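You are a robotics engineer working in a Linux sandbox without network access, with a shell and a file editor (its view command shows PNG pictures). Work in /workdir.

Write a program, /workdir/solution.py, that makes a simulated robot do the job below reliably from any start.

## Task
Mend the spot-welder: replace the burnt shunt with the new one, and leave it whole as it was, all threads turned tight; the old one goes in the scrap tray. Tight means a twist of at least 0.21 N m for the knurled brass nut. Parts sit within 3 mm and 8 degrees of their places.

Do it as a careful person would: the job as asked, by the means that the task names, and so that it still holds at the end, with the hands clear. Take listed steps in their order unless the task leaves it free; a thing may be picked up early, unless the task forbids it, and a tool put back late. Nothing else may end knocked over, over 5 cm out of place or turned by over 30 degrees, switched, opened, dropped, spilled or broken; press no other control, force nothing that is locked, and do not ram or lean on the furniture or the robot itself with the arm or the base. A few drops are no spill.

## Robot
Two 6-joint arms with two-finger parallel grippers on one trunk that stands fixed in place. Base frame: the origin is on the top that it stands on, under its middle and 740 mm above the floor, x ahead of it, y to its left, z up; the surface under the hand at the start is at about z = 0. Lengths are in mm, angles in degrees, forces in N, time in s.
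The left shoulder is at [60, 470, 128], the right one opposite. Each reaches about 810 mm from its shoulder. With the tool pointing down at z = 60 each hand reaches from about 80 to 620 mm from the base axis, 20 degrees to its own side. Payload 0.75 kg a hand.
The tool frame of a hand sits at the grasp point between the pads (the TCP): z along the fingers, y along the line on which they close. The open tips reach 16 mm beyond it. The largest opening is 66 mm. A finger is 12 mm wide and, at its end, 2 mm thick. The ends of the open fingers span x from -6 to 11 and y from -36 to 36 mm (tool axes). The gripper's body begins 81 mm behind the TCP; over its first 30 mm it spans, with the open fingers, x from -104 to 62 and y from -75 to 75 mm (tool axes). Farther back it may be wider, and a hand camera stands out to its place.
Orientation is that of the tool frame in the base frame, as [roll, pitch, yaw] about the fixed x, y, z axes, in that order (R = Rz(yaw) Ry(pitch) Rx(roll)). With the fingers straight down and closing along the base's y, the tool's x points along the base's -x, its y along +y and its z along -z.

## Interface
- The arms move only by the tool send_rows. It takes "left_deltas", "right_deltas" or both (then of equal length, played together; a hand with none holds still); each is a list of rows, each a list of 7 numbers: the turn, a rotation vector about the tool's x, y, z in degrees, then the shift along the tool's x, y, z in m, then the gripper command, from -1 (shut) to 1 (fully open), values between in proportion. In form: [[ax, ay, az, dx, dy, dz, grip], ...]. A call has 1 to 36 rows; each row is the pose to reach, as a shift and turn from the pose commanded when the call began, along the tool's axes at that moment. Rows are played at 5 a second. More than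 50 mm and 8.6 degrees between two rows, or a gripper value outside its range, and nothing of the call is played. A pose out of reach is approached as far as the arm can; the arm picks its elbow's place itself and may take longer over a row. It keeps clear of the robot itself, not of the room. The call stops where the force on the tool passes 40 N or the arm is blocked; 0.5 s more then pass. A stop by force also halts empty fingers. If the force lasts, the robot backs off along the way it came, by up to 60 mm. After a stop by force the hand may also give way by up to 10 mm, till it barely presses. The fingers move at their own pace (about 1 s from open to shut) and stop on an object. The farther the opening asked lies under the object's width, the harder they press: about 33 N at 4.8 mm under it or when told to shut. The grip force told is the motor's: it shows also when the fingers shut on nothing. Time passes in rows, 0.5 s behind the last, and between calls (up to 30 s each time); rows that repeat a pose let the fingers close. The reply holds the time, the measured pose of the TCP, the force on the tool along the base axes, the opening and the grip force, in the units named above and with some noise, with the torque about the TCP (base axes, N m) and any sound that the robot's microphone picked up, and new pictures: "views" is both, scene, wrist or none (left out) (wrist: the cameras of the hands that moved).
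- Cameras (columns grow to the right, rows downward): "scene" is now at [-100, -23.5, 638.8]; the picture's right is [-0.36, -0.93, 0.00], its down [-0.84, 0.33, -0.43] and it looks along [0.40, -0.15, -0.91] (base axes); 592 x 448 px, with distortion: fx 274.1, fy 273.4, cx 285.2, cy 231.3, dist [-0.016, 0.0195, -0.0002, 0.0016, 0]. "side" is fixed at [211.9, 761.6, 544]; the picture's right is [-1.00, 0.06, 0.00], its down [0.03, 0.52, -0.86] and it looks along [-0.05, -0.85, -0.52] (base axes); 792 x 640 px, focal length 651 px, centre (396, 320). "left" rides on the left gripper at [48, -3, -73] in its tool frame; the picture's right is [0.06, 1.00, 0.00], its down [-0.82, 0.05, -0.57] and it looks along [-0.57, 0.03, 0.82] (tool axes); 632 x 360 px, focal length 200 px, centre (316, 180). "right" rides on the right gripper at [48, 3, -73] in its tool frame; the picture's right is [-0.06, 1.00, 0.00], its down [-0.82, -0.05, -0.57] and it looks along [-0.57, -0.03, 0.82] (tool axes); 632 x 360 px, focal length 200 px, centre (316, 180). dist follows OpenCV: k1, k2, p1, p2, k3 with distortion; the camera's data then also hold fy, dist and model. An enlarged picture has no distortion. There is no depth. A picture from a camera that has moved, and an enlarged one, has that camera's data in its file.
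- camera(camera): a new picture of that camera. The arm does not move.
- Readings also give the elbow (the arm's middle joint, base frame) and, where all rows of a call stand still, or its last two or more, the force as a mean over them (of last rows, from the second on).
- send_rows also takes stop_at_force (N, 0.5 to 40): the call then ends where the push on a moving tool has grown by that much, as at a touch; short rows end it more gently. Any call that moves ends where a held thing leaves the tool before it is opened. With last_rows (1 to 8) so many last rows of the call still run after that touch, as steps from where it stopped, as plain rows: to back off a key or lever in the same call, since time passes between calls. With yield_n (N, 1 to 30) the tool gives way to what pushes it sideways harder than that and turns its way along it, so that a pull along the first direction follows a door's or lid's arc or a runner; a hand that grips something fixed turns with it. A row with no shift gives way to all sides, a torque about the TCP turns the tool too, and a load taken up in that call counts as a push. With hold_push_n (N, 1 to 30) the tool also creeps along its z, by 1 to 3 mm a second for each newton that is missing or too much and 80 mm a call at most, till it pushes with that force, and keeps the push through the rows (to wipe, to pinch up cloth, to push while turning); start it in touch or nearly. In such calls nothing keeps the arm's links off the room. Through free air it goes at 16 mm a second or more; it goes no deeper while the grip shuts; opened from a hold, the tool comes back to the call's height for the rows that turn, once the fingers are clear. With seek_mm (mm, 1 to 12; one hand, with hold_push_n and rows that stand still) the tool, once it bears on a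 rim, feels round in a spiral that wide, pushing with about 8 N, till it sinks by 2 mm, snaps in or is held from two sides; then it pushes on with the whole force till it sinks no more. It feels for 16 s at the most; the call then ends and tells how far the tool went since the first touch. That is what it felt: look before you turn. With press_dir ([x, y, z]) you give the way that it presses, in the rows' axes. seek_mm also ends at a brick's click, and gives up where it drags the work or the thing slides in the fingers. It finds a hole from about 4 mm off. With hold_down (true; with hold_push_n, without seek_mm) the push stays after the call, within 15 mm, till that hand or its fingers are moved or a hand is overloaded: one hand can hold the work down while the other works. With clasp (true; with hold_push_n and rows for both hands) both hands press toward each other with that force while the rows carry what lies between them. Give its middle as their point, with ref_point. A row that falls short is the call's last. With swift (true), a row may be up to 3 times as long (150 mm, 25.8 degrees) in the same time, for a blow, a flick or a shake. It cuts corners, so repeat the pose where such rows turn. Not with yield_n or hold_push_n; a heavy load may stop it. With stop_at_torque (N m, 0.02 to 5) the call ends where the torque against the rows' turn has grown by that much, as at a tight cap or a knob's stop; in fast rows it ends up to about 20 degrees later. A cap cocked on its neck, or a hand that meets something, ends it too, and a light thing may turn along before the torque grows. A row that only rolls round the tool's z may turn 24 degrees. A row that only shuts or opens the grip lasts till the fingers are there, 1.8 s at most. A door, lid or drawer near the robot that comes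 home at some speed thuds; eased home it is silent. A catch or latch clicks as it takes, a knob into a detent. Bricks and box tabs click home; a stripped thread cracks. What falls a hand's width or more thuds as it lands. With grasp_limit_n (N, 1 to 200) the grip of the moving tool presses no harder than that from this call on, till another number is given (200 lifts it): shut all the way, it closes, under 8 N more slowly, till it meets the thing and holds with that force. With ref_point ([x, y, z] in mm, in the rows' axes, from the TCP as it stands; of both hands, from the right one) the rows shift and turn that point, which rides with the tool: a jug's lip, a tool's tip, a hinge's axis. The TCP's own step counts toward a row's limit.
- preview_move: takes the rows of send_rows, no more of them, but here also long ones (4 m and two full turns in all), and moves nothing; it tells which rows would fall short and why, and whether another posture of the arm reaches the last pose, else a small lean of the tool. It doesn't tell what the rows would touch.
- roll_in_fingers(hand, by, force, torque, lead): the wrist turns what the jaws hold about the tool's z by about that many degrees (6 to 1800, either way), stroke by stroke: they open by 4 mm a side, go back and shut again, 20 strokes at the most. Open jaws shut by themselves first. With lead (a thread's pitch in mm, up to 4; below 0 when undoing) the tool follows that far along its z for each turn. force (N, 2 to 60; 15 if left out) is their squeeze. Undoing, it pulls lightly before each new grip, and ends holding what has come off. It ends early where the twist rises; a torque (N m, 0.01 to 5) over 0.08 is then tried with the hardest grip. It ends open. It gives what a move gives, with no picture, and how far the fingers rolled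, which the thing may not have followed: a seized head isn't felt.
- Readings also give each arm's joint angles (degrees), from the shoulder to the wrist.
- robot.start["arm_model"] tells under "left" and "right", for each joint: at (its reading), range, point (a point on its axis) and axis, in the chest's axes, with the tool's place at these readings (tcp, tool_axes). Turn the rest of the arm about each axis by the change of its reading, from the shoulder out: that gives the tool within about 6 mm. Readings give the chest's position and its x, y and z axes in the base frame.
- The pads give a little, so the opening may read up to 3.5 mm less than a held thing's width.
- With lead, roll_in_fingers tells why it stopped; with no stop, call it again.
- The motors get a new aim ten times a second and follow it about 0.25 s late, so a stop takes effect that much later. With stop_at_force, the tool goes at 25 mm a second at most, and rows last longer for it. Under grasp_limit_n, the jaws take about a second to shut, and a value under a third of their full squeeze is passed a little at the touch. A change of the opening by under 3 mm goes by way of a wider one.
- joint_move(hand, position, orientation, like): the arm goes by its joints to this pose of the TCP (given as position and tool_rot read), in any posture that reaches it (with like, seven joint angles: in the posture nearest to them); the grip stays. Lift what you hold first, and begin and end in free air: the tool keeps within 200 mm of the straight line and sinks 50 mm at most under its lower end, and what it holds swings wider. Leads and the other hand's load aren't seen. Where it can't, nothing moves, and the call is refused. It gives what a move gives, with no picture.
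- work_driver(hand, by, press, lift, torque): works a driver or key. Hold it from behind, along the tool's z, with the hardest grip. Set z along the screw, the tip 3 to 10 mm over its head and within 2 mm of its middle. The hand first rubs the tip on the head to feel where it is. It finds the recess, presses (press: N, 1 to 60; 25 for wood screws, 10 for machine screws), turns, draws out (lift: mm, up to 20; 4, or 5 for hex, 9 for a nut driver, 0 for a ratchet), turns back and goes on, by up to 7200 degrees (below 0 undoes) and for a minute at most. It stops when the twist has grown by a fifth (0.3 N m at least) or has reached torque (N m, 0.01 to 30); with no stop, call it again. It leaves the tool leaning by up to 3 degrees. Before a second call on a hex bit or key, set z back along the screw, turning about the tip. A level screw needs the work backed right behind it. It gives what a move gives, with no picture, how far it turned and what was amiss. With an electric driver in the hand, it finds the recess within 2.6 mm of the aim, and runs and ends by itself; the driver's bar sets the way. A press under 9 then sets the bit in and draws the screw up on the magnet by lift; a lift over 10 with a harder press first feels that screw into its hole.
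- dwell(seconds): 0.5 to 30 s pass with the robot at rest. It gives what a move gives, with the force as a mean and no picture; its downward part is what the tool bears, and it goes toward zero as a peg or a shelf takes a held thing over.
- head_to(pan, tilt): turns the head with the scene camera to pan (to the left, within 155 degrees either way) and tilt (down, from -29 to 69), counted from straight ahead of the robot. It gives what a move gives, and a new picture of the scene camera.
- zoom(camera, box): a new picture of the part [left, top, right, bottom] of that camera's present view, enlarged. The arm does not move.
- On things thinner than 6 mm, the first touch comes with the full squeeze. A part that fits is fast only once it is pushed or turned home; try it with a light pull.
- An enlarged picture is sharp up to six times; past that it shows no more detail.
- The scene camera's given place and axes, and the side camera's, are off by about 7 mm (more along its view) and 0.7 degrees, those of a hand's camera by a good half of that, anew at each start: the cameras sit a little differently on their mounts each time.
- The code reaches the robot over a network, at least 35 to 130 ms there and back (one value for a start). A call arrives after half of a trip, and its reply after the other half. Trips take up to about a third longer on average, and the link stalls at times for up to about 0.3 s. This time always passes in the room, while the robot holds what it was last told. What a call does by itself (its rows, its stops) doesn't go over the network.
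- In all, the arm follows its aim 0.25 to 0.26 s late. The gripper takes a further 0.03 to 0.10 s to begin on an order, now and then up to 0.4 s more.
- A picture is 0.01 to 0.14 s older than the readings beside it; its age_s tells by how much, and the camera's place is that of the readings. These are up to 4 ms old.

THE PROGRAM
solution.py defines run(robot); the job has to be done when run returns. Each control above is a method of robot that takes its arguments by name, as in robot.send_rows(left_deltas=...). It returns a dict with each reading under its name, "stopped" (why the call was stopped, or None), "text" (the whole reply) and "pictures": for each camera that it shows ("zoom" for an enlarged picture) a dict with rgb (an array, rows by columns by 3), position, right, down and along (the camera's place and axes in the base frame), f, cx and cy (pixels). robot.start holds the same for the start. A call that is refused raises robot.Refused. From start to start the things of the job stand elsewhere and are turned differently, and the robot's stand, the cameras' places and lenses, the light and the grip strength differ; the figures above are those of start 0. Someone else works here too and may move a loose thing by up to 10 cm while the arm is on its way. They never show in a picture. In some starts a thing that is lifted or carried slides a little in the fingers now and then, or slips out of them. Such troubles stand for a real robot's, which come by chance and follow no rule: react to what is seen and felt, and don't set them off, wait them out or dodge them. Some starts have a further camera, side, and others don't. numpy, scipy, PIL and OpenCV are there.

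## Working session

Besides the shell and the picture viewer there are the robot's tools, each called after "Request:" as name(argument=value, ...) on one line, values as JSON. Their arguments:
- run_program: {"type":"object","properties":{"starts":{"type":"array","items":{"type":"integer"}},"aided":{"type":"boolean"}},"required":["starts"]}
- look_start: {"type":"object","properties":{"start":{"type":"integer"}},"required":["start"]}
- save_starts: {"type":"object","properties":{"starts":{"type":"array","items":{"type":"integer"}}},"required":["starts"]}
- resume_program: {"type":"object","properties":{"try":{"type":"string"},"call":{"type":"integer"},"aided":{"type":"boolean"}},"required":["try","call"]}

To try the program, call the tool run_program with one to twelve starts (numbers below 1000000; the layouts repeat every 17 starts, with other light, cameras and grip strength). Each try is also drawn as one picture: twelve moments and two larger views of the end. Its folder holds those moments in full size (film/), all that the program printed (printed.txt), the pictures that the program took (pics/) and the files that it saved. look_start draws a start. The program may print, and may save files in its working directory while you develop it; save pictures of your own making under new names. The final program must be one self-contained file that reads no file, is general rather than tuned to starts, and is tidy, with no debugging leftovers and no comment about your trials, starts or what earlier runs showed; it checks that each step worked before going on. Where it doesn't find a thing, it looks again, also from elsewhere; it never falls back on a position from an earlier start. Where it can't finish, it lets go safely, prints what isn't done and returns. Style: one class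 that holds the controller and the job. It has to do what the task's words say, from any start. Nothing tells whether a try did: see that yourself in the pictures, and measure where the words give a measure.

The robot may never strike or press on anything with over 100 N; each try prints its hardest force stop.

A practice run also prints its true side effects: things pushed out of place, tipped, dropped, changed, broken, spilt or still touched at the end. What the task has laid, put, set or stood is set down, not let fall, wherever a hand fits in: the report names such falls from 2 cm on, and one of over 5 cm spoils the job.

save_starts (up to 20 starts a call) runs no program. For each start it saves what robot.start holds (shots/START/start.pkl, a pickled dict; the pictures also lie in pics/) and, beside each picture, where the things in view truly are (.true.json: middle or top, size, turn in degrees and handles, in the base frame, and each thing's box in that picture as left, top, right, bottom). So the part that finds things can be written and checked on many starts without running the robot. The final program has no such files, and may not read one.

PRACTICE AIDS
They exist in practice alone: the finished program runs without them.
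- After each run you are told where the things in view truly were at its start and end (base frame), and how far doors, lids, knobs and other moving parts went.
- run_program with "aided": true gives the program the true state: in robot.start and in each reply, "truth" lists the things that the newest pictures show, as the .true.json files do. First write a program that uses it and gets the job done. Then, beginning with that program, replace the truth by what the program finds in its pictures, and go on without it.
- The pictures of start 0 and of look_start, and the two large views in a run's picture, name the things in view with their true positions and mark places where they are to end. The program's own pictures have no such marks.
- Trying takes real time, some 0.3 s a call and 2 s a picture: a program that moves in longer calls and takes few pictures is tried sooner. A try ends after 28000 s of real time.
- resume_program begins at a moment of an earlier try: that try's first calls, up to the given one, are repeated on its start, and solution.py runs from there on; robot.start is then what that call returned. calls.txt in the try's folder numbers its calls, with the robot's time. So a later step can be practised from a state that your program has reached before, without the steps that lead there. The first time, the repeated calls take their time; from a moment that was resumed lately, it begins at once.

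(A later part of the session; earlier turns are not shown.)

View /workdir/tmp/m2019a.png

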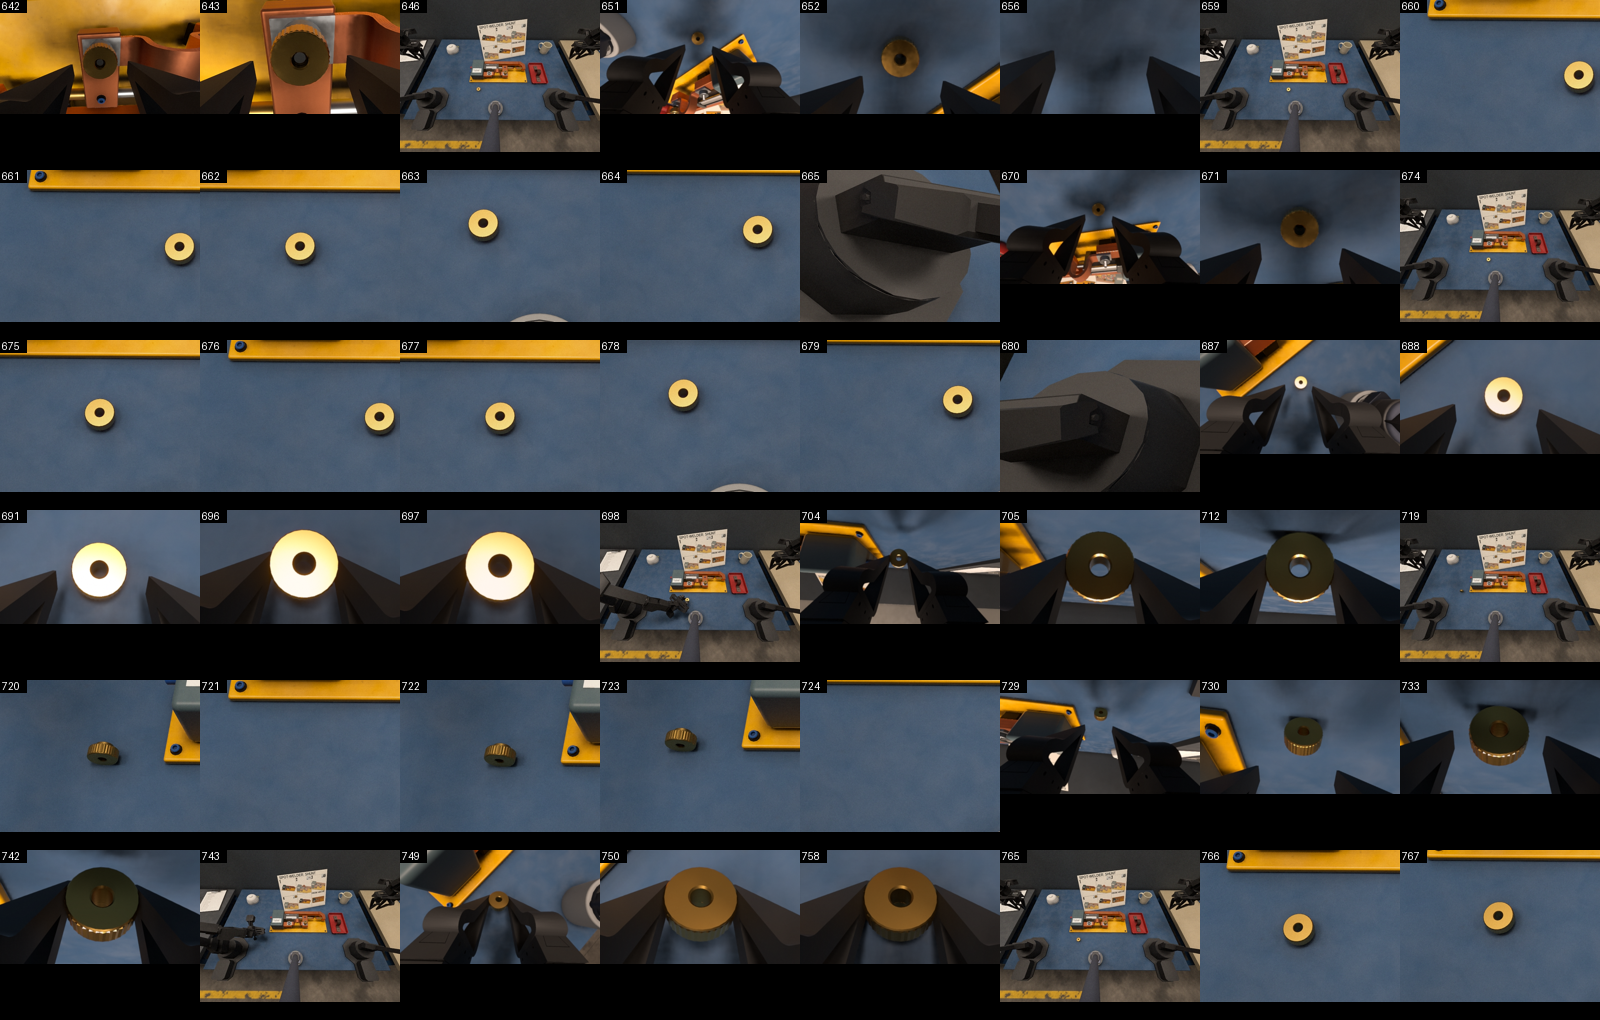

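View /workdir/tmp/m2019b.png

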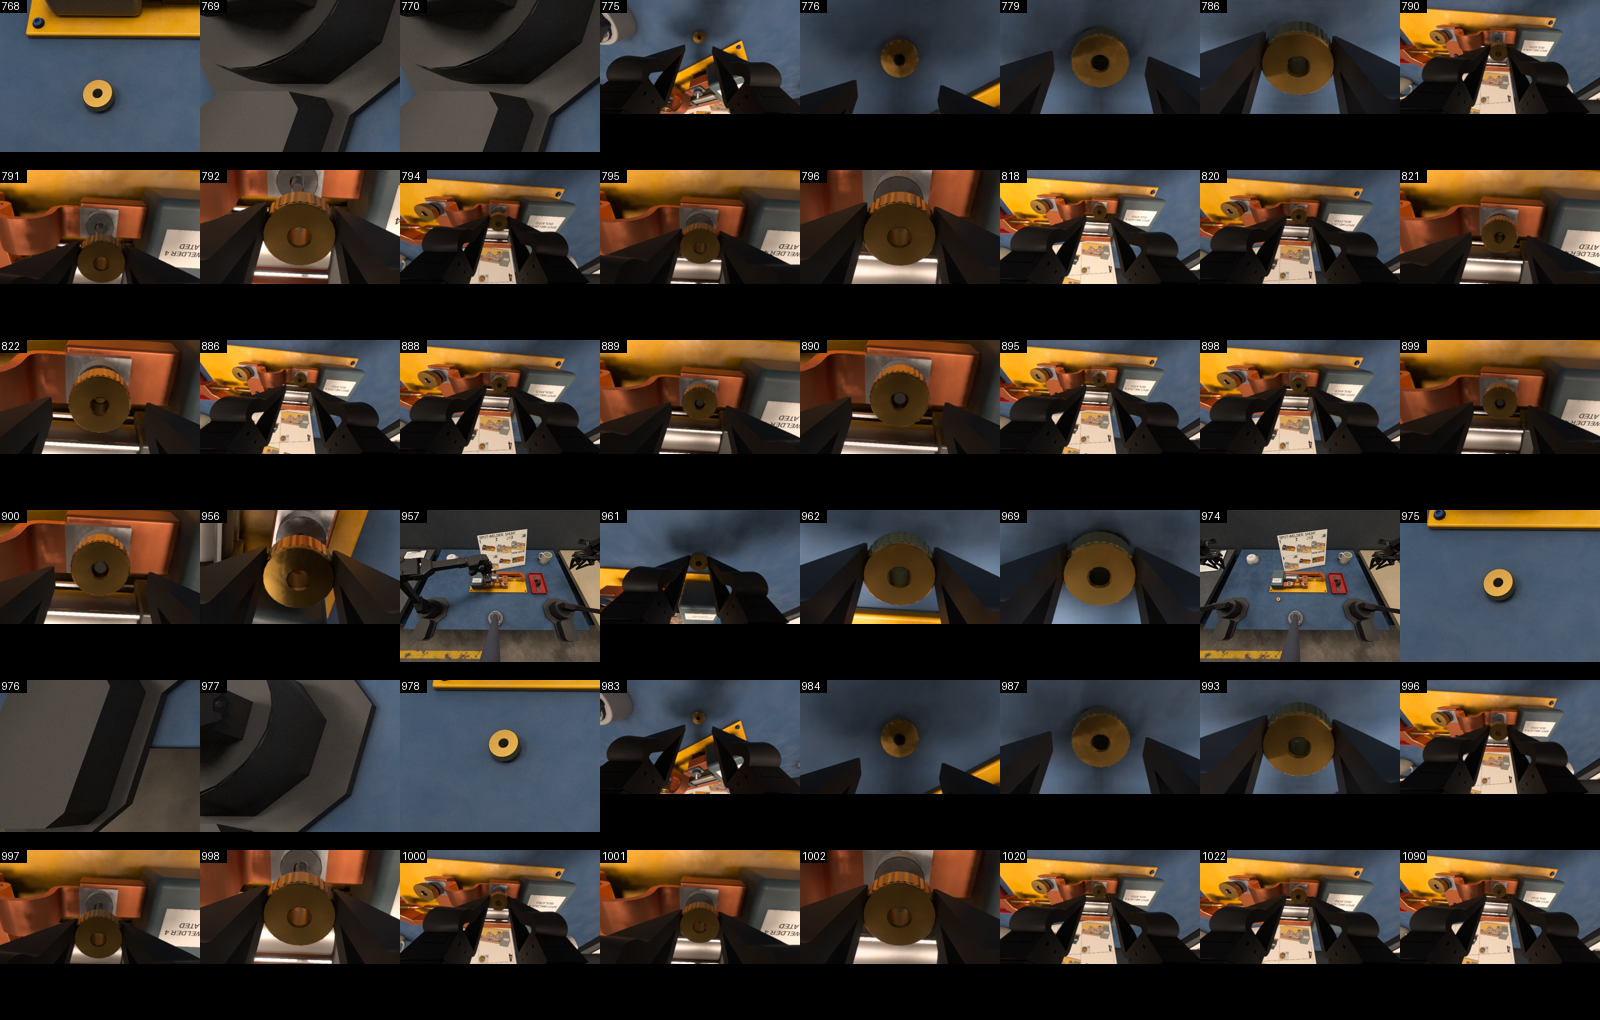

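```bash
cd /workdir && cat src/e_see.py
```

```text
    # ------------------------------------------------------------ seeing

    @staticmethod
    def told_pose(data):
        axes = np.c_[data["right"], data["down"], data["along"]]
        return frame(data["position"], Rotation.from_matrix(axes).as_matrix())

    def picture(self, arm=None, target=None, span=0.0):
        """A picture from a hand's camera or, with no arm, from the head's; enlarged to span mm round a target."""
        name = arm.name if arm else "scene"
        lens = self.lenses[name]
        pose = self.tool(arm) @ arm.mount if arm else self.scene_pose
        size = np.array(lens["rgb"].shape[1::-1], float)
        middle, half = size / 2, size / 2
        if target is not None:
            x, y, depth = apply(inv(pose), target)
            scale = lens["f"] / max(depth, 1.0)
            half = half * np.clip(span * scale / size[1], 1 / 8, 1)
            middle = np.clip((lens["cx"] + scale * x, lens["cy"] + scale * y), half, size - half)
        data = self.call("zoom", camera=name, box=np.r_[middle - half, middle + half].tolist())["pictures"]["zoom"]
        picture = SimpleNamespace(image=np.asarray(data["rgb"], np.float32), pose=pose, focal=data["f"],
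                                  centre=np.array([data["cx"], data["cy"]]) - 0.5,
                                  clear=np.ones(data["rgb"].shape[:2], np.uint8))
        if arm:
            self.mask_fingers(arm, picture)
        return picture

    def mask_fingers(self, arm, picture):
        lower = [(-3, -0.7, 17), (9, -0.7, 17), (-3, 3, 17), (9, 3, 17), (-17, 2.5, -22), (23, 2.5, -22),
                 (-11, 21, -22), (17, 21, -22)]
        upper = lower[4:] + [(x, y, z) for x in (-28, 34) for y in (4, 30) for z in (-42, -65)]
        for side, piece in itertools.product((-1, 1), (lower, upper)):
            points = (np.array(piece) + (0, self.width(arm) / 2, 0)) * (1, side, 1)
            pixels = project(picture, apply(inv(arm.mount), points))
            cv2.fillConvexPoly(picture.clear, cv2.convexHull(pixels.astype(np.int32)), 0)

    def calibrate_mount(self, arm):
        """Finds where the hand's camera sits from how it sees the fingers."""
        tool = self.tool(arm)
        picture = self.picture(arm, apply(tool, (0, 0, 8)), 62)
        picture.clear[:] = 1
        picture.pose = np.eye(4)

        def outline(eye):
            return fingers_outline(self.width(arm), eye)

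        guess, _ = search(picture, [inv(arm.mount)], outline, grid((10, 1), (10, 1), (27, 3)), 5)
        guess, _ = search(picture, [guess], outline, grid((1.5, 0.3), (1.5, 0.3), (4, 1)), 2)
        found = fit([picture], guess, outline, [0.35] * 3 + [5] * 3, (5, 3, 2))
        if found.share > 0.6:
            arm.mount = inv(found.pose)
        return found.share > 0.6

    def blockers(self, but=None):
        """Boxes round the parts whose places are known."""
        boxes = []
        for part in self.parts:
            if part is not but and part.pose is not None:
                pose = self.held(part.arm) if part.arm.load is part else part.pose
                if part.shape is SHUNT:
                    boxes += [(pose, (-16, -83, 0), (16, 83, 5.5)), (pose, (-16, -26, 0), (16, 26, 51))]
                else:
                    reach = part.shape.half[0]
                    boxes.append((pose, (-reach, -reach, 0.5), (reach, reach, part.shape.height - 0.5)))
        return boxes

    def sight(self, arm, *details):
        """Measures the tool's true pose from how its camera sees the welder. Tells whether that worked."""
        pictures = [self.picture(arm)] + [self.picture(arm, point, 110) for point in details]
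        camera, blockers = pictures[0].pose, self.blockers()
        starts, doubt, reaches = [self.welder], [0.3] * 3 + [0.5] * 3, (7, 5, 3)
        if len(arm.sightings) < 2:
            shifts = grid((40, 4), (32, 4), (8, 8))
            for lean in grid((3, 3), (4, 4)):
                swings = [nudge(camera, (*lean, yaw, 0, 0, 0)) @ inv(camera) @ self.welder for yaw in range(-6, 7, 3)]
                starts.append(search(pictures[0], swings, welder_outline, shifts, 5, blockers)[0])
            doubt, reaches = [4] * 3 + [20] * 3, (10,) + reaches
        found = max((fit(pictures[:1], start, welder_outline, doubt, reaches, blockers) for start in starts),
                    key=lambda each: each.count)
        found = fit(pictures, found.pose, welder_outline, [4] * 3 + [20] * 3, (4, 3, 3), blockers)
        if found.share < 0.55 or found.count < 60:
            return False
        tool = self.welder @ inv(found.pose) @ camera @ inv(arm.mount)
        carry = np.eye(6)
        carry[3:, :3] = np.radians(np.cross(np.eye(3), tool[:3, 3] - self.welder[:3, 3])).T
        self.learn(arm, tool, 2 * carry @ found.spread @ carry.T)
        return True

    def find_welder(self):
        """Finds the welder on the bench, and by it the true pose of the head's camera."""
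        for pan, tilt_down in ((0, 62), (20, 55), (-20, 55)):
            self.lenses["scene"] = self.call("head_to", pan=pan, tilt=tilt_down)["pictures"]["scene"]
            self.scene_pose = self.told_pose(self.lenses["scene"])
            whole = self.picture()
            starts = [level(turn((0, 0, pan)) @ (260, 0, 0), pan + yaw) for yaw in range(-24, 25, 4)]
            guess, _ = search(whole, starts, welder_outline, grid((170, 8), (220, 8), (0, 1)), 3)
            found = fit([whole], guess, welder_outline, [1, 1, 3, 15, 15, 12], (6, 4, 3))
            close = [self.picture(None, apply(found.pose, (40, y, 40)), 240) for y in (-125, 110)]
            found = fit(close, found.pose, welder_outline, [1, 1, 3, 15, 15, 12], (8, 5, 3, 3))
            if found.share > 0.5:
                self.welder = level((*found.pose[:2, 3], 0), heading(found.pose))
                self.scene_pose = self.welder @ inv(found.pose) @ self.scene_pose
                return
        raise RuntimeError("the welder is not to be seen")

    def obstacles(self, but=None):
        return self.blockers(but) + [(self.welder, np.add(low, 1), np.add(high, -1)) for low, high in SOLIDS]

    def surroundings(self, but=None):
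        """Boxes round everything that a hand can meet."""
        boxes = [(self.welder, *box) for box in SOLIDS + BULK] + [(np.eye(4), *box) for box in STAND]
        if self.tray.pose is not None:
            (x, y), z = TRAY.half, TRAY.height
            boxes += [(self.tray.pose @ level((0, 0, 0), yaw), low, (x, y, z))
                      for yaw in (0, 180) for low in ((x - 6, -y, 0), (-x, y - 6, 0))]
        return boxes + self.blockers(but)

    def is_another(self, part, middle, eye):
        """Whether what an eye sees at a point is rather another part of that kind."""
        others = [middle_of(other.shape, other.pose) for other in self.parts
                  if other is not part and other.pose is not None and other.shape.round == part.shape.round]
        return part is not self.tray and any(norm(np.cross(unit(middle - eye), each - eye)) < 14 for each in others)

    def look_at(self, arm, part, within, place=None, least=0.5):
        """Looks for a thing within so many mm of a pose, or of its last one. Tells whether it is there."""
        shape, outline, blockers = part.shape, outline_of(part.shape), self.obstacles(but=part)
        place = part.pose if place is None else place
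        middle, edgewise = middle_of(shape, place), shape.round and 30 < tilt(place) < 150
        least, depth = (0.3, 1) if edgewise else (least, 4)
        picture = self.picture(arm, middle, 2 * (within + shape.half[1] + 12))
        step = max(0.8, 3 * norm(middle - picture.pose[:3, 3]) / picture.focal)
        yaws = [0] if shape.round else grid((min(4 + within / 2, 12), 2.5))[:, 0]
        shifts = grid((within, step), (within, step), (0.15 * depth * within if arm else 0, 6))
        guess, _ = search(picture, [nudge(place, (0, 0, yaw, 0, 0, 0)) for yaw in yaws], outline, shifts, 4, blockers)
        doubt = [1, 1, 3, 4, 4, depth] if arm else [0.1, 0.1, 3, 4, 4, 0.1]
        found = fit([picture], guess, outline, doubt, (8, 5, 3, 3), blockers)
        mistaken = self.is_another(part, middle_of(shape, found.pose), picture.pose[:3, 3])
        if mistaken or found.share < least or found.count < 80 * least:
            return False
        turned = offset(found.pose, place)[2] if edgewise or not shape.round else 0
        part.pose = frame(found.pose[:3, 3], turn((0, 0, turned)) @ place[:3, :3])
        return True

    def guesses(self, arm, part, middle):
        """Fits of a part near a point, however it may lie, each with its merit.

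        A pose counts for more if it is a steady one, and for less if a closer look has not borne out its like.
        """
        shape, outline, blockers = part.shape, outline_of(part.shape), self.obstacles(but=part)
        within = 14 + 0.35 * shape.half[1]
        picture = self.picture(arm, middle, 2 * (within + shape.half[1] + 8))
        eye = picture.pose[:3, 3]
        for start in sweep(picture, shape, middle, within):
            free = fit([picture], start, outline, [8] * 3 + [15] * 3, (8, 6, 4, 3), blockers)
            fits = [(free, 1.0)]
            if shape.round and abs(wobble(free.pose)) < 12:
                start = self.grounded(part, steadied(shape, free.pose), unit(eye - middle))
                steady = fit([picture], start, outline, [0.3, 0.3, 8, 4, 4, 1], (8, 6, 4, 3), blockers)
                fits.append((steady, 1.6 if 45 < tilt(start) < 135 else 1.1))
            for found, favour in fits:
                found.middle, found.eye = middle_of(shape, found.pose), eye
                refuted = sum(abs(tilt(pose) - tilt(found.pose)) < 20 for pose in part.refuted
                              if norm(middle_of(shape, pose) - found.middle) < 40)
                found.merit = favour * 0.6 ** refuted * merit(picture, found)
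                if norm(found.middle - middle) < within + 25 and not self.is_another(part, found.middle, eye):
                    yield found

    def recognise(self, part, guesses):
        """Takes the best guess at a part's pose. Tells whether any was good enough."""
        shape = part.shape
        good = [each for each in guesses if each.merit > (60 if shape.round else 200)]
        found = max(good, key=lambda each: each.merit, default=None)
        if found is None:
            return False
        if shape is COLLAR and tilt(found.pose) > 90:
            found.pose = found.pose @ downward((0, 0, shape.height))
        from_above = shape.round and norm(found.eye - found.middle) < 300
        part.pose = self.grounded(part, levelled(found.pose, 25 if from_above else 4), unit(found.eye - found.middle))
        return True

    def grounded(self, part, pose, way):
        """A part's pose, shifted along a line on which it is in doubt till the part bears on something."""
        hull, boxes = apply(pose, part_hull(part.shape)), self.surroundings(but=part)
        shift = min(grid((25, 0.5))[:, 0], key=lambda each: gap(hull + each * way, boxes) ** 2 + (each / 8) ** 2)
        return frame(shift * way) @ pose

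    def look_on_stud(self, part):
        """Looks whether a part is on its stud or studs, and how high it sits."""
        arm, outline, blockers = part.arm, outline_of(part.shape), self.blockers(but=part)
        self.sight(arm, part.seat[:3, 3])
        picture = self.picture(arm, apply(part.seat, (0, 0, 12)), 2 * part.shape.half[1] + 30)
        guess, _ = search(picture, [part.seat], outline, grid((1, 0.5), (1, 0.5), (6, 0.5)) + (0, 0, 5), 3, blockers)
        found = fit([picture], guess, outline, [0.3, 0.3, 0.3, 0.8, 0.8, 5], (6, 4, 3), blockers, prior=part.seat)
        part.on_stud = found.share > (0.44 if part.shape.round else 0.65) and found.count > 40
        if part.on_stud:
            part.pose = found.pose
        return part.on_stud

    def spot(self, arm, part):
        """Looks for a thing all over the bench, with a hand's camera or the head's. Tells whether it was found."""
        covered = bench_map(self.picture(arm), self.welder, self.obstacles(but=part))
        return any(self.look_at(arm, part, 25, self.welder @ place) for place in likely_places(covered, part.shape))

    def check_hold(self, arm):
        """Measures how the load sits in the fingers."""
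        part, tool = arm.load, self.tool(arm)
        part.pose = tool @ part.in_hand
        shape, outline = part.shape, outline_of(part.shape)
        picture = self.picture(arm, apply(part.pose, (0, 0, 8)), 110 if shape is SHUNT else 50)
        kept = fit([picture], part.pose, outline, [0.7] * 3 + [0.5] * 3, (12, 8, 5, 3))
        pivots = [tool @ frame((0, 0, 10), turn((0, angle, 0))) @ frame((0, 0, -10)) @ part.in_hand
                  for angle in range(-20, 21, 5)]
        guess, _ = search(picture, pivots, outline, grid((8, 0.5), (1, 0.5), (8, 1)) @ tool[:3, :3].T, 4)
        slid = fit([picture], guess, outline, [3] * 3 + [3] * 3, (8, 5, 3, 3), prior=part.pose)
        found = slid if slid.share > kept.share + 0.1 else kept
        if found.share > 0.4:
            part.pose, part.in_hand = found.pose, inv(tool) @ found.pose

    # ------------------------------------------------------------ searching

    def examine(self, part, middle):
        """Has a close look at how a part lies near a point. Tells whether it is there."""
        arm = part.arm
        for yaw, back in ((0, 60), (0, 0), (-60, 50), (60, 50)):
            view = self.aloft(arm, downward(middle, heading(self.welder) + yaw * arm.side) @ frame((back, 0, 0)))
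            shown = not hidden([middle], (view @ arm.mount)[:3, 3], self.obstacles(but=part)).any()
            if shown and self.solve(arm, view) is not None and self.clearance(part, view, 66) > 5:
                self.travel(arm, view)
                self.set_grip(arm, 66)
                self.sight(arm)
                return self.recognise(part, self.guesses(arm, part, middle))
        return False

    def leads(self, part, scene):
        """The points at which a part may be: where it last was, on its stud, and where the scene has changed."""
        shape, eye, bench = part.shape, scene.pose[:3, 3], apply(self.welder, CELLS)
        change = change_toward(self.scene_before, scene, bench) * (abs(bench[..., 1]) < 540)
        points = [middle_of(shape, part.pose), middle_of(shape, raised(part.seat, 5))]
        for cell in peaks(cv2.GaussianBlur(change, (0, 0), 0.45 * shape.half[1] / CELL), 0.08, shape):
            ray = (eye - bench[cell]) / (eye - bench[cell])[2]
            points += [bench[cell] + ray * (floor + shape.height / 2 - bench[cell][2]) for floor in (4, SHUNT.seat + 4)]
        boxes = self.surroundings(but=part)
        return [point for point in points
                if -12 < gap([point], boxes) < shape.height + 8 and not self.is_another(part, point, eye)]

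    def trace(self, part, scene, leads):
        """Follows up the leads to a part with the head's camera. Tells whether it was found."""
        guesses = [found for lead in leads for found in self.guesses(None, part, lead) if found.count]
        for found in guesses:
            if all(norm(found.middle - middle_of(part.shape, pose)) > 12 for pose in (part.pose, part.seat)):
                found.merit *= np.mean(change_toward(self.scene_before, scene, found.points[None]) > 0.1)
        seen = self.recognise(part, guesses)
        if not seen or norm(middle_of(part.shape, part.pose)[:2] - part.seat[:2, 3]) < 25:
            seen = self.check_stud(part) or seen
        return seen

    def check_stud(self, part):
        if part.arm is not part.owner:
            self.rest(part.arm)
            part.arm = part.owner
        self.travel(part.arm, part.seat @ self.hold_at_seat(part)[0])
        self.set_grip(part.arm, 66)
        return self.look_on_stud(part)

    def find(self, part):
        """Looks for a thing that may have left its place, from the head and from the hand."""
        leads, part.on_stud = [], False
        self.rest(part.arm)
        if part is not self.tray and part.pose is not None:
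            scene = self.picture()
            leads = self.leads(part, scene)
            if self.trace(part, scene, leads):
                return
        arm = part.arm
        self.rest(arm)
        if self.spot(None, part) or any(self.examine(part, lead) for lead in leads):
            return
        for x, y, yaw in ((-60, 230, 0), (60, 330, -60), (20, 120, -20), (-110, 120, -60)):
            view = self.welder @ downward((x, y * arm.side, 200), yaw * arm.side, 15)
            if self.solve(arm, view) is not None:
                self.travel(arm, view)
                self.sight(arm)
                if self.spot(arm, part):
                    return
        part.refuted.clear()
        raise RuntimeError(f"the {part.name} is not to be seen")
```

```bash
cd /workdir && cat src/a_head.py src/b_outline.py
```

```text
"""Mends the spot-welder: the burnt shunt goes to the scrap tray, the new one takes its place.

All things are found by fitting their outlines to pictures. The welder itself serves as the
target against which the cameras and the soft arms are calibrated as the work goes on.
Lengths are in mm, angles in degrees; a pose is a 4 x 4 matrix.
"""
import contextlib
import functools
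import itertools
from types import SimpleNamespace

import cv2
import numpy as np
from numpy.linalg import inv, norm
from scipy.spatial.transform import Rotation

# What lies on the inner side of an edge, as against its outer side.
YELLOW, COPPER, LIGHT, GREY, DARK, RED, ANY = range(7)

# The welder, seen from the point on the bench midway between its studs; x runs toward its back.
# Each block: low corner, high corner, radius of its edges, look.
PLATE = ((-49.9, -255.2, 2.3), (150, 235.2, 8), 0, YELLOW)
LABEL = ((-5.2, 126.1, 88.4), (35, 196.4, 88.4), 0, LIGHT)
BLOCKS = (
    ((-30, 112, 10.4), (130, 210.2, 88), 8.2, GREY),
    ((-18, 43, 35.5), (18, 112, 62), 2.1, COPPER),
    ((-18, -88.1, 35.5), (84, -43.2, 62), 2.1, COPPER),
    ((40.4, 95.4, 25), (92, 111.6, 76), 1.3, GREY),
    ((41.2, -11.8, 9), (92, 4.6, 76), 1.3, GREY),
    ((104.5, -188, 34), (129.9, 112, 65.4), 1.8, COPPER),
)
FITTINGS = (((43, 0, 27), (89, 95, 73)), ((55, -225, 40), (75, 0, 60)), ((50, -240, 30), (130, -185, 68)))
SOLIDS = tuple(block[:2] for block in BLOCKS) + FITTINGS
STUD_Y, STUD_TOP = 65.0, 92.5
THREAD_END = 87.0  # the height at which a nut leaves its thread

# What else a hand keeps clear of. In the welder's frame: its plate, post, studs, hose stubs and all behind it.
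# In the robot's frame: the bench, the trunk and the arms' feet.
BULK = (((-50, -255, 0), (150, 235, 10)), ((-15, 50, 0), (15, 82, 36)), ((-4, 61, 60), (4, 69, STUD_TOP)),
        ((-4, -69, 60), (4, -61, STUD_TOP)), ((58, -71, 60), (70, -59, 72)), ((15, 210, 40), (90, 232, 75)),
        ((250, -260, 0), (400, 160, 280)))
STAND = (((-900, -900, -90), (900, 900, 0)), ((-54, -28, 0), (54, 28, 56)), ((-28, -54, 0), (28, 54, 56)),
         ((-43, -43, 0), (43, 43, 110)), ((-150, -26, 0), (26, 26, 700)),
         ((0, 410, 0), (120, 530, 130)), ((0, -530, 0), (120, -410, 130)))

# The loose things, seen from the middle of their underside; the long ones lie along y.
# half: half their width and length; seat: the height at which they sit in the welder;
# grip: the height of the TCP when they are gripped; foot: where a ring's wall begins; hub: its radius under that;
# above, below: the height and the radius of each circular edge that shows from there.
NUT = SimpleNamespace(round=True, half=(14.9, 14.9), height=17, seat=79, grip=20.5, foot=4.5, hub=9,
                      above=((17, 14.5), (17, 5.05), (4.5, 14.9), (0, 8.6)),
                      below=((5, 14.5), (0, 4.3), (16.5, 14.9), (0, 8.6)))
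COLLAR = SimpleNamespace(round=True, half=(13.4, 13.4), height=11, seat=68, grip=18.7, foot=0.4, hub=13.4,
                         above=((11, 13), (11, 4.8), (0.4, 13.4)), below=((0, 13), (0, 4.8), (10.6, 13.4)))
SHUNT = SimpleNamespace(round=False, half=(15, 82), height=51, seat=62, grip=31, arch=25, tab=6, tin=44, bore=4.5)
TRAY = SimpleNamespace(round=False, half=(65, 105), height=30, floor=4)

# The cells in which the bench round the welder is mapped.
CELL = 3.0
CELLS = np.stack(np.meshgrid(np.arange(-360, 360, CELL), np.arange(-660, 660, CELL), 8.0, indexing="ij"), -1)[:, :, 0]
ON_PLATE = ((CELLS > PLATE[0]) & (CELLS < PLATE[1]))[..., :2].all(-1)

TIGHT = 0.21  # N m
CRUISE = 150.0  # the height of the TCP at which a hand clears the welder
LEANS = (-46.0, 37.0)  # how far a hand can lean with its fingers on the bench
TIP = 16.0  # from the TCP to the ends of the fingers
STROKE = 324.0  # how far the hand turns a nut with one grip
LEAD = 1.25 * STROKE / 360  # how far a nut runs along its thread in a stroke
WRIST = 200.0  # from the wrist to the TCP
STRETCH = 598.0  # from the shoulder to the wrist at the most
SLACK = np.array([0.31, 0.62, 0.38, 0.12, 0.07, 0.24])  # how far friction lets each joint trail its command
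JITTER = np.array([0.07, 0.1, 0.12, 0.09, 0.1, 0.12])  # the scatter of where each joint comes to rest
JOINTS = [0, 1, 3, 4, 5, 6]  # the moving ones among the seven that are read


def expect(condition, trouble):
    """Ends the step at hand unless all is well."""
    if not condition:
        raise RuntimeError(trouble)


# ---------------------------------------------------------------- geometry

def frame(place=(0, 0, 0), axes=None):
    pose = np.eye(4)
    pose[:3, 3] = place
    if axes is not None:
        pose[:3, :3] = axes
    return pose


def turn(vector):
    return cv2.Rodrigues(np.radians(np.asarray(vector, float)))[0]


def rotvec(pose):
    return Rotation.from_matrix(pose[:3, :3]).as_rotvec(degrees=True)


def apply(pose, points):
    return np.asarray(points, float) @ pose[:3, :3].T + pose[:3, 3]


def unit(vectors):
    return vectors / np.maximum(norm(vectors, axis=-1, keepdims=True), 1e-9)


def offset(to, start):
    """The turn and the shift, along the outer axes, that lead from one pose to another."""
    return np.r_[rotvec(to[:3, :3] @ start[:3, :3].T), to[:3, 3] - start[:3, 3]]


def nudge(pose, step):
    return frame(pose[:3, 3] + step[3:], turn(step[:3]) @ pose[:3, :3])


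def raised(pose, by):
    return frame((0, 0, by)) @ pose


def backed(pose, by):
    return pose @ frame((0, 0, -by))


def level(place, yaw=0.0):
    return frame(place, turn((0, 0, yaw)))


def heading(pose):
    return np.degrees(np.arctan2(pose[1, 0], pose[0, 0]))


def tilt(pose):
    return np.degrees(np.arccos(np.clip(pose[2, 2], -1, 1)))


def levelled(pose, within):
    """The pose without its tilt, if that is a slight one."""
    return level(pose[:3, 3], heading(pose)) if tilt(pose) < within else pose


def middle_of(shape, pose):
    return apply(pose, (0, 0, shape.height / 2))


def wobble(pose):
    """How far a ring is tilted from lying on a face or standing on its rim."""
    return (tilt(pose) + 45) % 90 - 45


def steadied(shape, pose):
    """The pose of a ring without its wobble."""
    middle = frame(middle_of(shape, pose))
    return middle @ frame(axes=turn(unit(np.cross(pose[:3, 2], (0, 0, 1))) * wobble(pose))) @ inv(middle) @ pose


def downward(place, yaw=0.0, lean=0.0):
    """A tool pose with the fingers down. At yaw 0 its camera looks ahead; lean brings it over the TCP."""
    return frame(place, turn((0, 0, yaw)) @ np.diag([-1.0, 1.0, -1.0]) @ turn((0, lean, 0)))


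def corners(low, high):
    return np.array(list(itertools.product(*zip(low, high))), float)


def grid(*spans):
    """All combinations of values from -half to half, for each (half, step)."""
    axes = [np.arange(-int(half / step), int(half / step) + 1) * step for half, step in spans]
    return np.stack(np.meshgrid(*axes), -1).reshape(-1, len(spans))


def behind(points, eye, low, high):
    """Which points a box hides from the eye."""
    way = eye - points
    way[abs(way) < 1e-6] = 1e-6
    first, second = (np.asarray(low) - points) / way, (np.asarray(high) - points) / way
    enter, leave = np.minimum(first, second).max(1), np.maximum(first, second).min(1)
    return (enter < leave) & (leave > 0) & (enter < 1)


def hidden(points, eye, boxes):
    """Which points any of the boxes (pose, low corner, high corner) hides from the eye."""
    covered = np.zeros(len(points), bool)
    for place, low, high in boxes:
        covered |= behind(apply(inv(place), points), apply(inv(place), eye), low, high)
    return covered


def gap(points, boxes):
    """How near points come to any of the boxes; below 0 if one lies inside."""
    least = np.inf
    for place, low, high in boxes:
        local = apply(inv(place), points)
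        least = min(least, np.maximum(low - local, local - high).max(1).min())
    return least


# ---------------------------------------------------------------- outlines
# An outline holds what an eye sees of a thing's edges, as rows of: point, outward normal, look.

def edge(points, along, outward, eye, look):
    normals = unit(np.cross(along, eye - points))
    normals *= np.where((normals * outward).sum(1) < 0, -1, 1)[:, None]
    return np.c_[points, normals, np.full(len(points), look)]


def line(start, end, outward, eye, look, step):
    start, end = np.asarray(start, float), np.asarray(end, float)
    count = max(1, int(norm(end - start) / step))
    points = start + np.outer((np.arange(count) + 0.5) / count, end - start)
    return edge(points, end - start, outward, eye, look)


def circle(centre, radius, eye, count):
    angles = np.arange(count) * 2 * np.pi / count
    outward = np.c_[np.cos(angles), np.sin(angles), np.zeros(count)]
    return edge(centre + radius * outward, np.cross((0, 0, 1), outward), outward, eye, ANY)


def flanks(radius, foot, top, eye):
    """The two straight edges of a cylinder round z."""
    bearing, spread = np.arctan2(eye[1], eye[0]), np.arccos(min(1.0, radius / max(norm(eye[:2]), 1e-6)))
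    rows = [np.zeros((0, 7))]
    for angle in (bearing - spread, bearing + spread) if spread > 0.3 else ():
        x, y = radius * np.cos(angle), radius * np.sin(angle)
        rows.append(line((x, y, foot), (x, y, top), (x, y, 0), eye, ANY, 1.5 * norm(eye) / norm(eye[:2])))
    return np.vstack(rows)


def block_outline(low, high, radius, look, eye, step=4.0):
    bounds = {-1: np.array(low, float) + radius, 1: np.array(high, float) - radius}
    rows = [np.zeros((0, 7))]
    for a, side_b, side_c in itertools.product(range(3), (-1, 1), (-1, 1)):
        b, c = (a + 1) % 3, (a + 2) % 3
        start, end, outward = np.zeros((3, 3))
        start[[a, b, c]] = bounds[-1][a], bounds[side_b][b], bounds[side_c][c]
        end[[a, b, c]] = bounds[1][a], start[b], start[c]
        outward[[b, c]] = side_b, side_c
        facing = (eye - start) * outward
        if facing[b] * facing[c] < 0 and end[a] - start[a] > step:
            rows.append(line(start, end, outward, eye, look, step))
            rows[-1][:, :3] += radius * rows[-1][:, 3:6]
    return np.vstack(rows)


def unhidden(rows, eye, boxes):
    for low, high in boxes:
        rows = rows[~behind(rows[:, :3], eye, low, high)]
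    return rows


def welder_outline(eye):
    solids = [(np.add(block[0], -1), np.add(block[1], 1)) for block in BLOCKS] + list(FITTINGS)
    rows = [block_outline(*LABEL, eye, 3.0), unhidden(block_outline(*PLATE, eye, 5.0), eye, solids)]
    for index, block in enumerate(BLOCKS):
        others = solids[:index] + solids[index + 1:]
        rows.append(unhidden(block_outline(*block, eye, 2.0 if index in (1, 2) else 4.0), eye, others))
    return np.vstack(rows)


def within_part(shape, points):
    """Which points lie in the metal of a nut, a collar or a shunt."""
    x, y, z = np.moveaxis(points, -1, 0)
    if shape.round:
        radius = np.where(z < shape.foot + 0.8, shape.hub, shape.half[0]) - 0.5
        return (np.hypot(x, y) < radius) & (z > 0.2) & (z < shape.height - 0.2)
    from_axis = np.hypot(y, np.maximum(z - shape.height + shape.arch, 0))
    in_arch = (from_axis < shape.arch - 0.3) & (from_axis > shape.arch - shape.tab + 0.3) & (z > shape.tab / 2)
    in_tab = (abs(y) > shape.arch) & (abs(y) < shape.half[1] - 0.3) & (z > 0.3) & (z < shape.tab - 0.3)
    return (abs(x) < shape.half[0] - 0.3) & (in_arch | in_tab)


def in_sight(shape, rows, eye):
    """The rows that the part itself does not hide."""
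    rows = np.vstack(rows)
    steps = np.r_[1, 2, 3, np.arange(4.5, 2 * shape.height, 3)]
    return rows[~within_part(shape, rows[:, None, :3] + steps[:, None] * unit(eye - rows[:, :3])[:, None]).any(1)]


def ring_outline(shape, eye):
    rings = shape.above if eye[2] > 0 else shape.below
    rows = [circle((0, 0, z), radius, eye, 60 if radius > 10 else 30) for z, radius in rings]
    return in_sight(shape, rows + [flanks(shape.half[0], shape.foot, shape.height - 0.5, eye)], eye)


@functools.lru_cache
def shunt_profile():
    """Points (y, z) along the upper face of the shunt, with that face's normals."""
    arch, tab = SHUNT.arch, SHUNT.tab
    rows = [(arch * np.sin(a), SHUNT.height - arch + arch * np.cos(a), np.sin(a), np.cos(a))
            for a in np.radians(np.arange(3, 90, 6))]
    rows += [(arch, z, 1, 0) for z in np.arange(2 * tab, SHUNT.height - arch, 3)]
    rows += [(y, tab, 0, 1) for y in np.arange(arch + tab + 1, SHUNT.half[1] - 1, 2.5)]
    return np.vstack([rows, np.multiply(rows, (-1, 1, -1, 1))])


def shunt_outline(eye):
    (width, length), profile = SHUNT.half, shunt_profile()
    normals, face = np.c_[np.zeros(len(profile)), profile[:, 2:]], SHUNT.tab * (eye[2] > 0)
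    along, rows = np.cross((1, 0, 0), normals), []
    for side in (-1, 1):
        upper = np.c_[np.full(len(profile), side * width), profile[:, :2]]
        rows += [edge(upper - depth * normals, along, (side, 0, 0), eye, ANY) for depth in (0, SHUNT.tab)]
        rows.append(circle((0, side * STUD_Y, face), SHUNT.bore, eye, 24))
        for y in (side * length, side * SHUNT.tin):
            rows.append(line((1 - width, y, face), (width - 1, y, face), (0, side, 0), eye, ANY, 2.0))
    return in_sight(SHUNT, rows, eye)


def tray_outline(eye):
    rows = []
    for axis, side in itertools.product((0, 1), (-1, 1)):
        outward, along = side * np.eye(3)[axis], np.eye(3)[1 - axis] * (TRAY.half[1 - axis] - 14)
        if side * eye[axis] > TRAY.half[axis]:
            middle = outward * (TRAY.half[axis] - 2) + (0, 0, 2)
        else:
            middle = outward * TRAY.half[axis] + (0, 0, TRAY.height)
        rows.append(line(middle - along, middle + along, outward, eye, RED, 3.0))
    return np.vstack(rows)


def outline_of(shape):
    if shape is SHUNT:
        return shunt_outline
    return tray_outline if shape is TRAY else functools.partial(ring_outline, shape)


def fingers_outline(opening, eye):
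    rows = []
    for side in (-1, 1):
        for start, end, outward in (((7.0, -0.1, 16), (-1.0, -0.1, 16), (0, -1, 0)),
                                    ((8.2, 2.1, 15), (13.2, 13.4, -10), (0.3, 1, 0.5)),
                                    ((-2.7, 0.12, 14), (-16.3, 3.96, -24), (0, -1, 0))):
            start, end = (np.array([start, end]) + (0, opening / 2, 0)) * (1, side, 1)
            rows.append(line(start, end, np.multiply(outward, (1, side, 1)), eye, DARK, norm(end - start) / 18))
    return np.vstack(rows)
```

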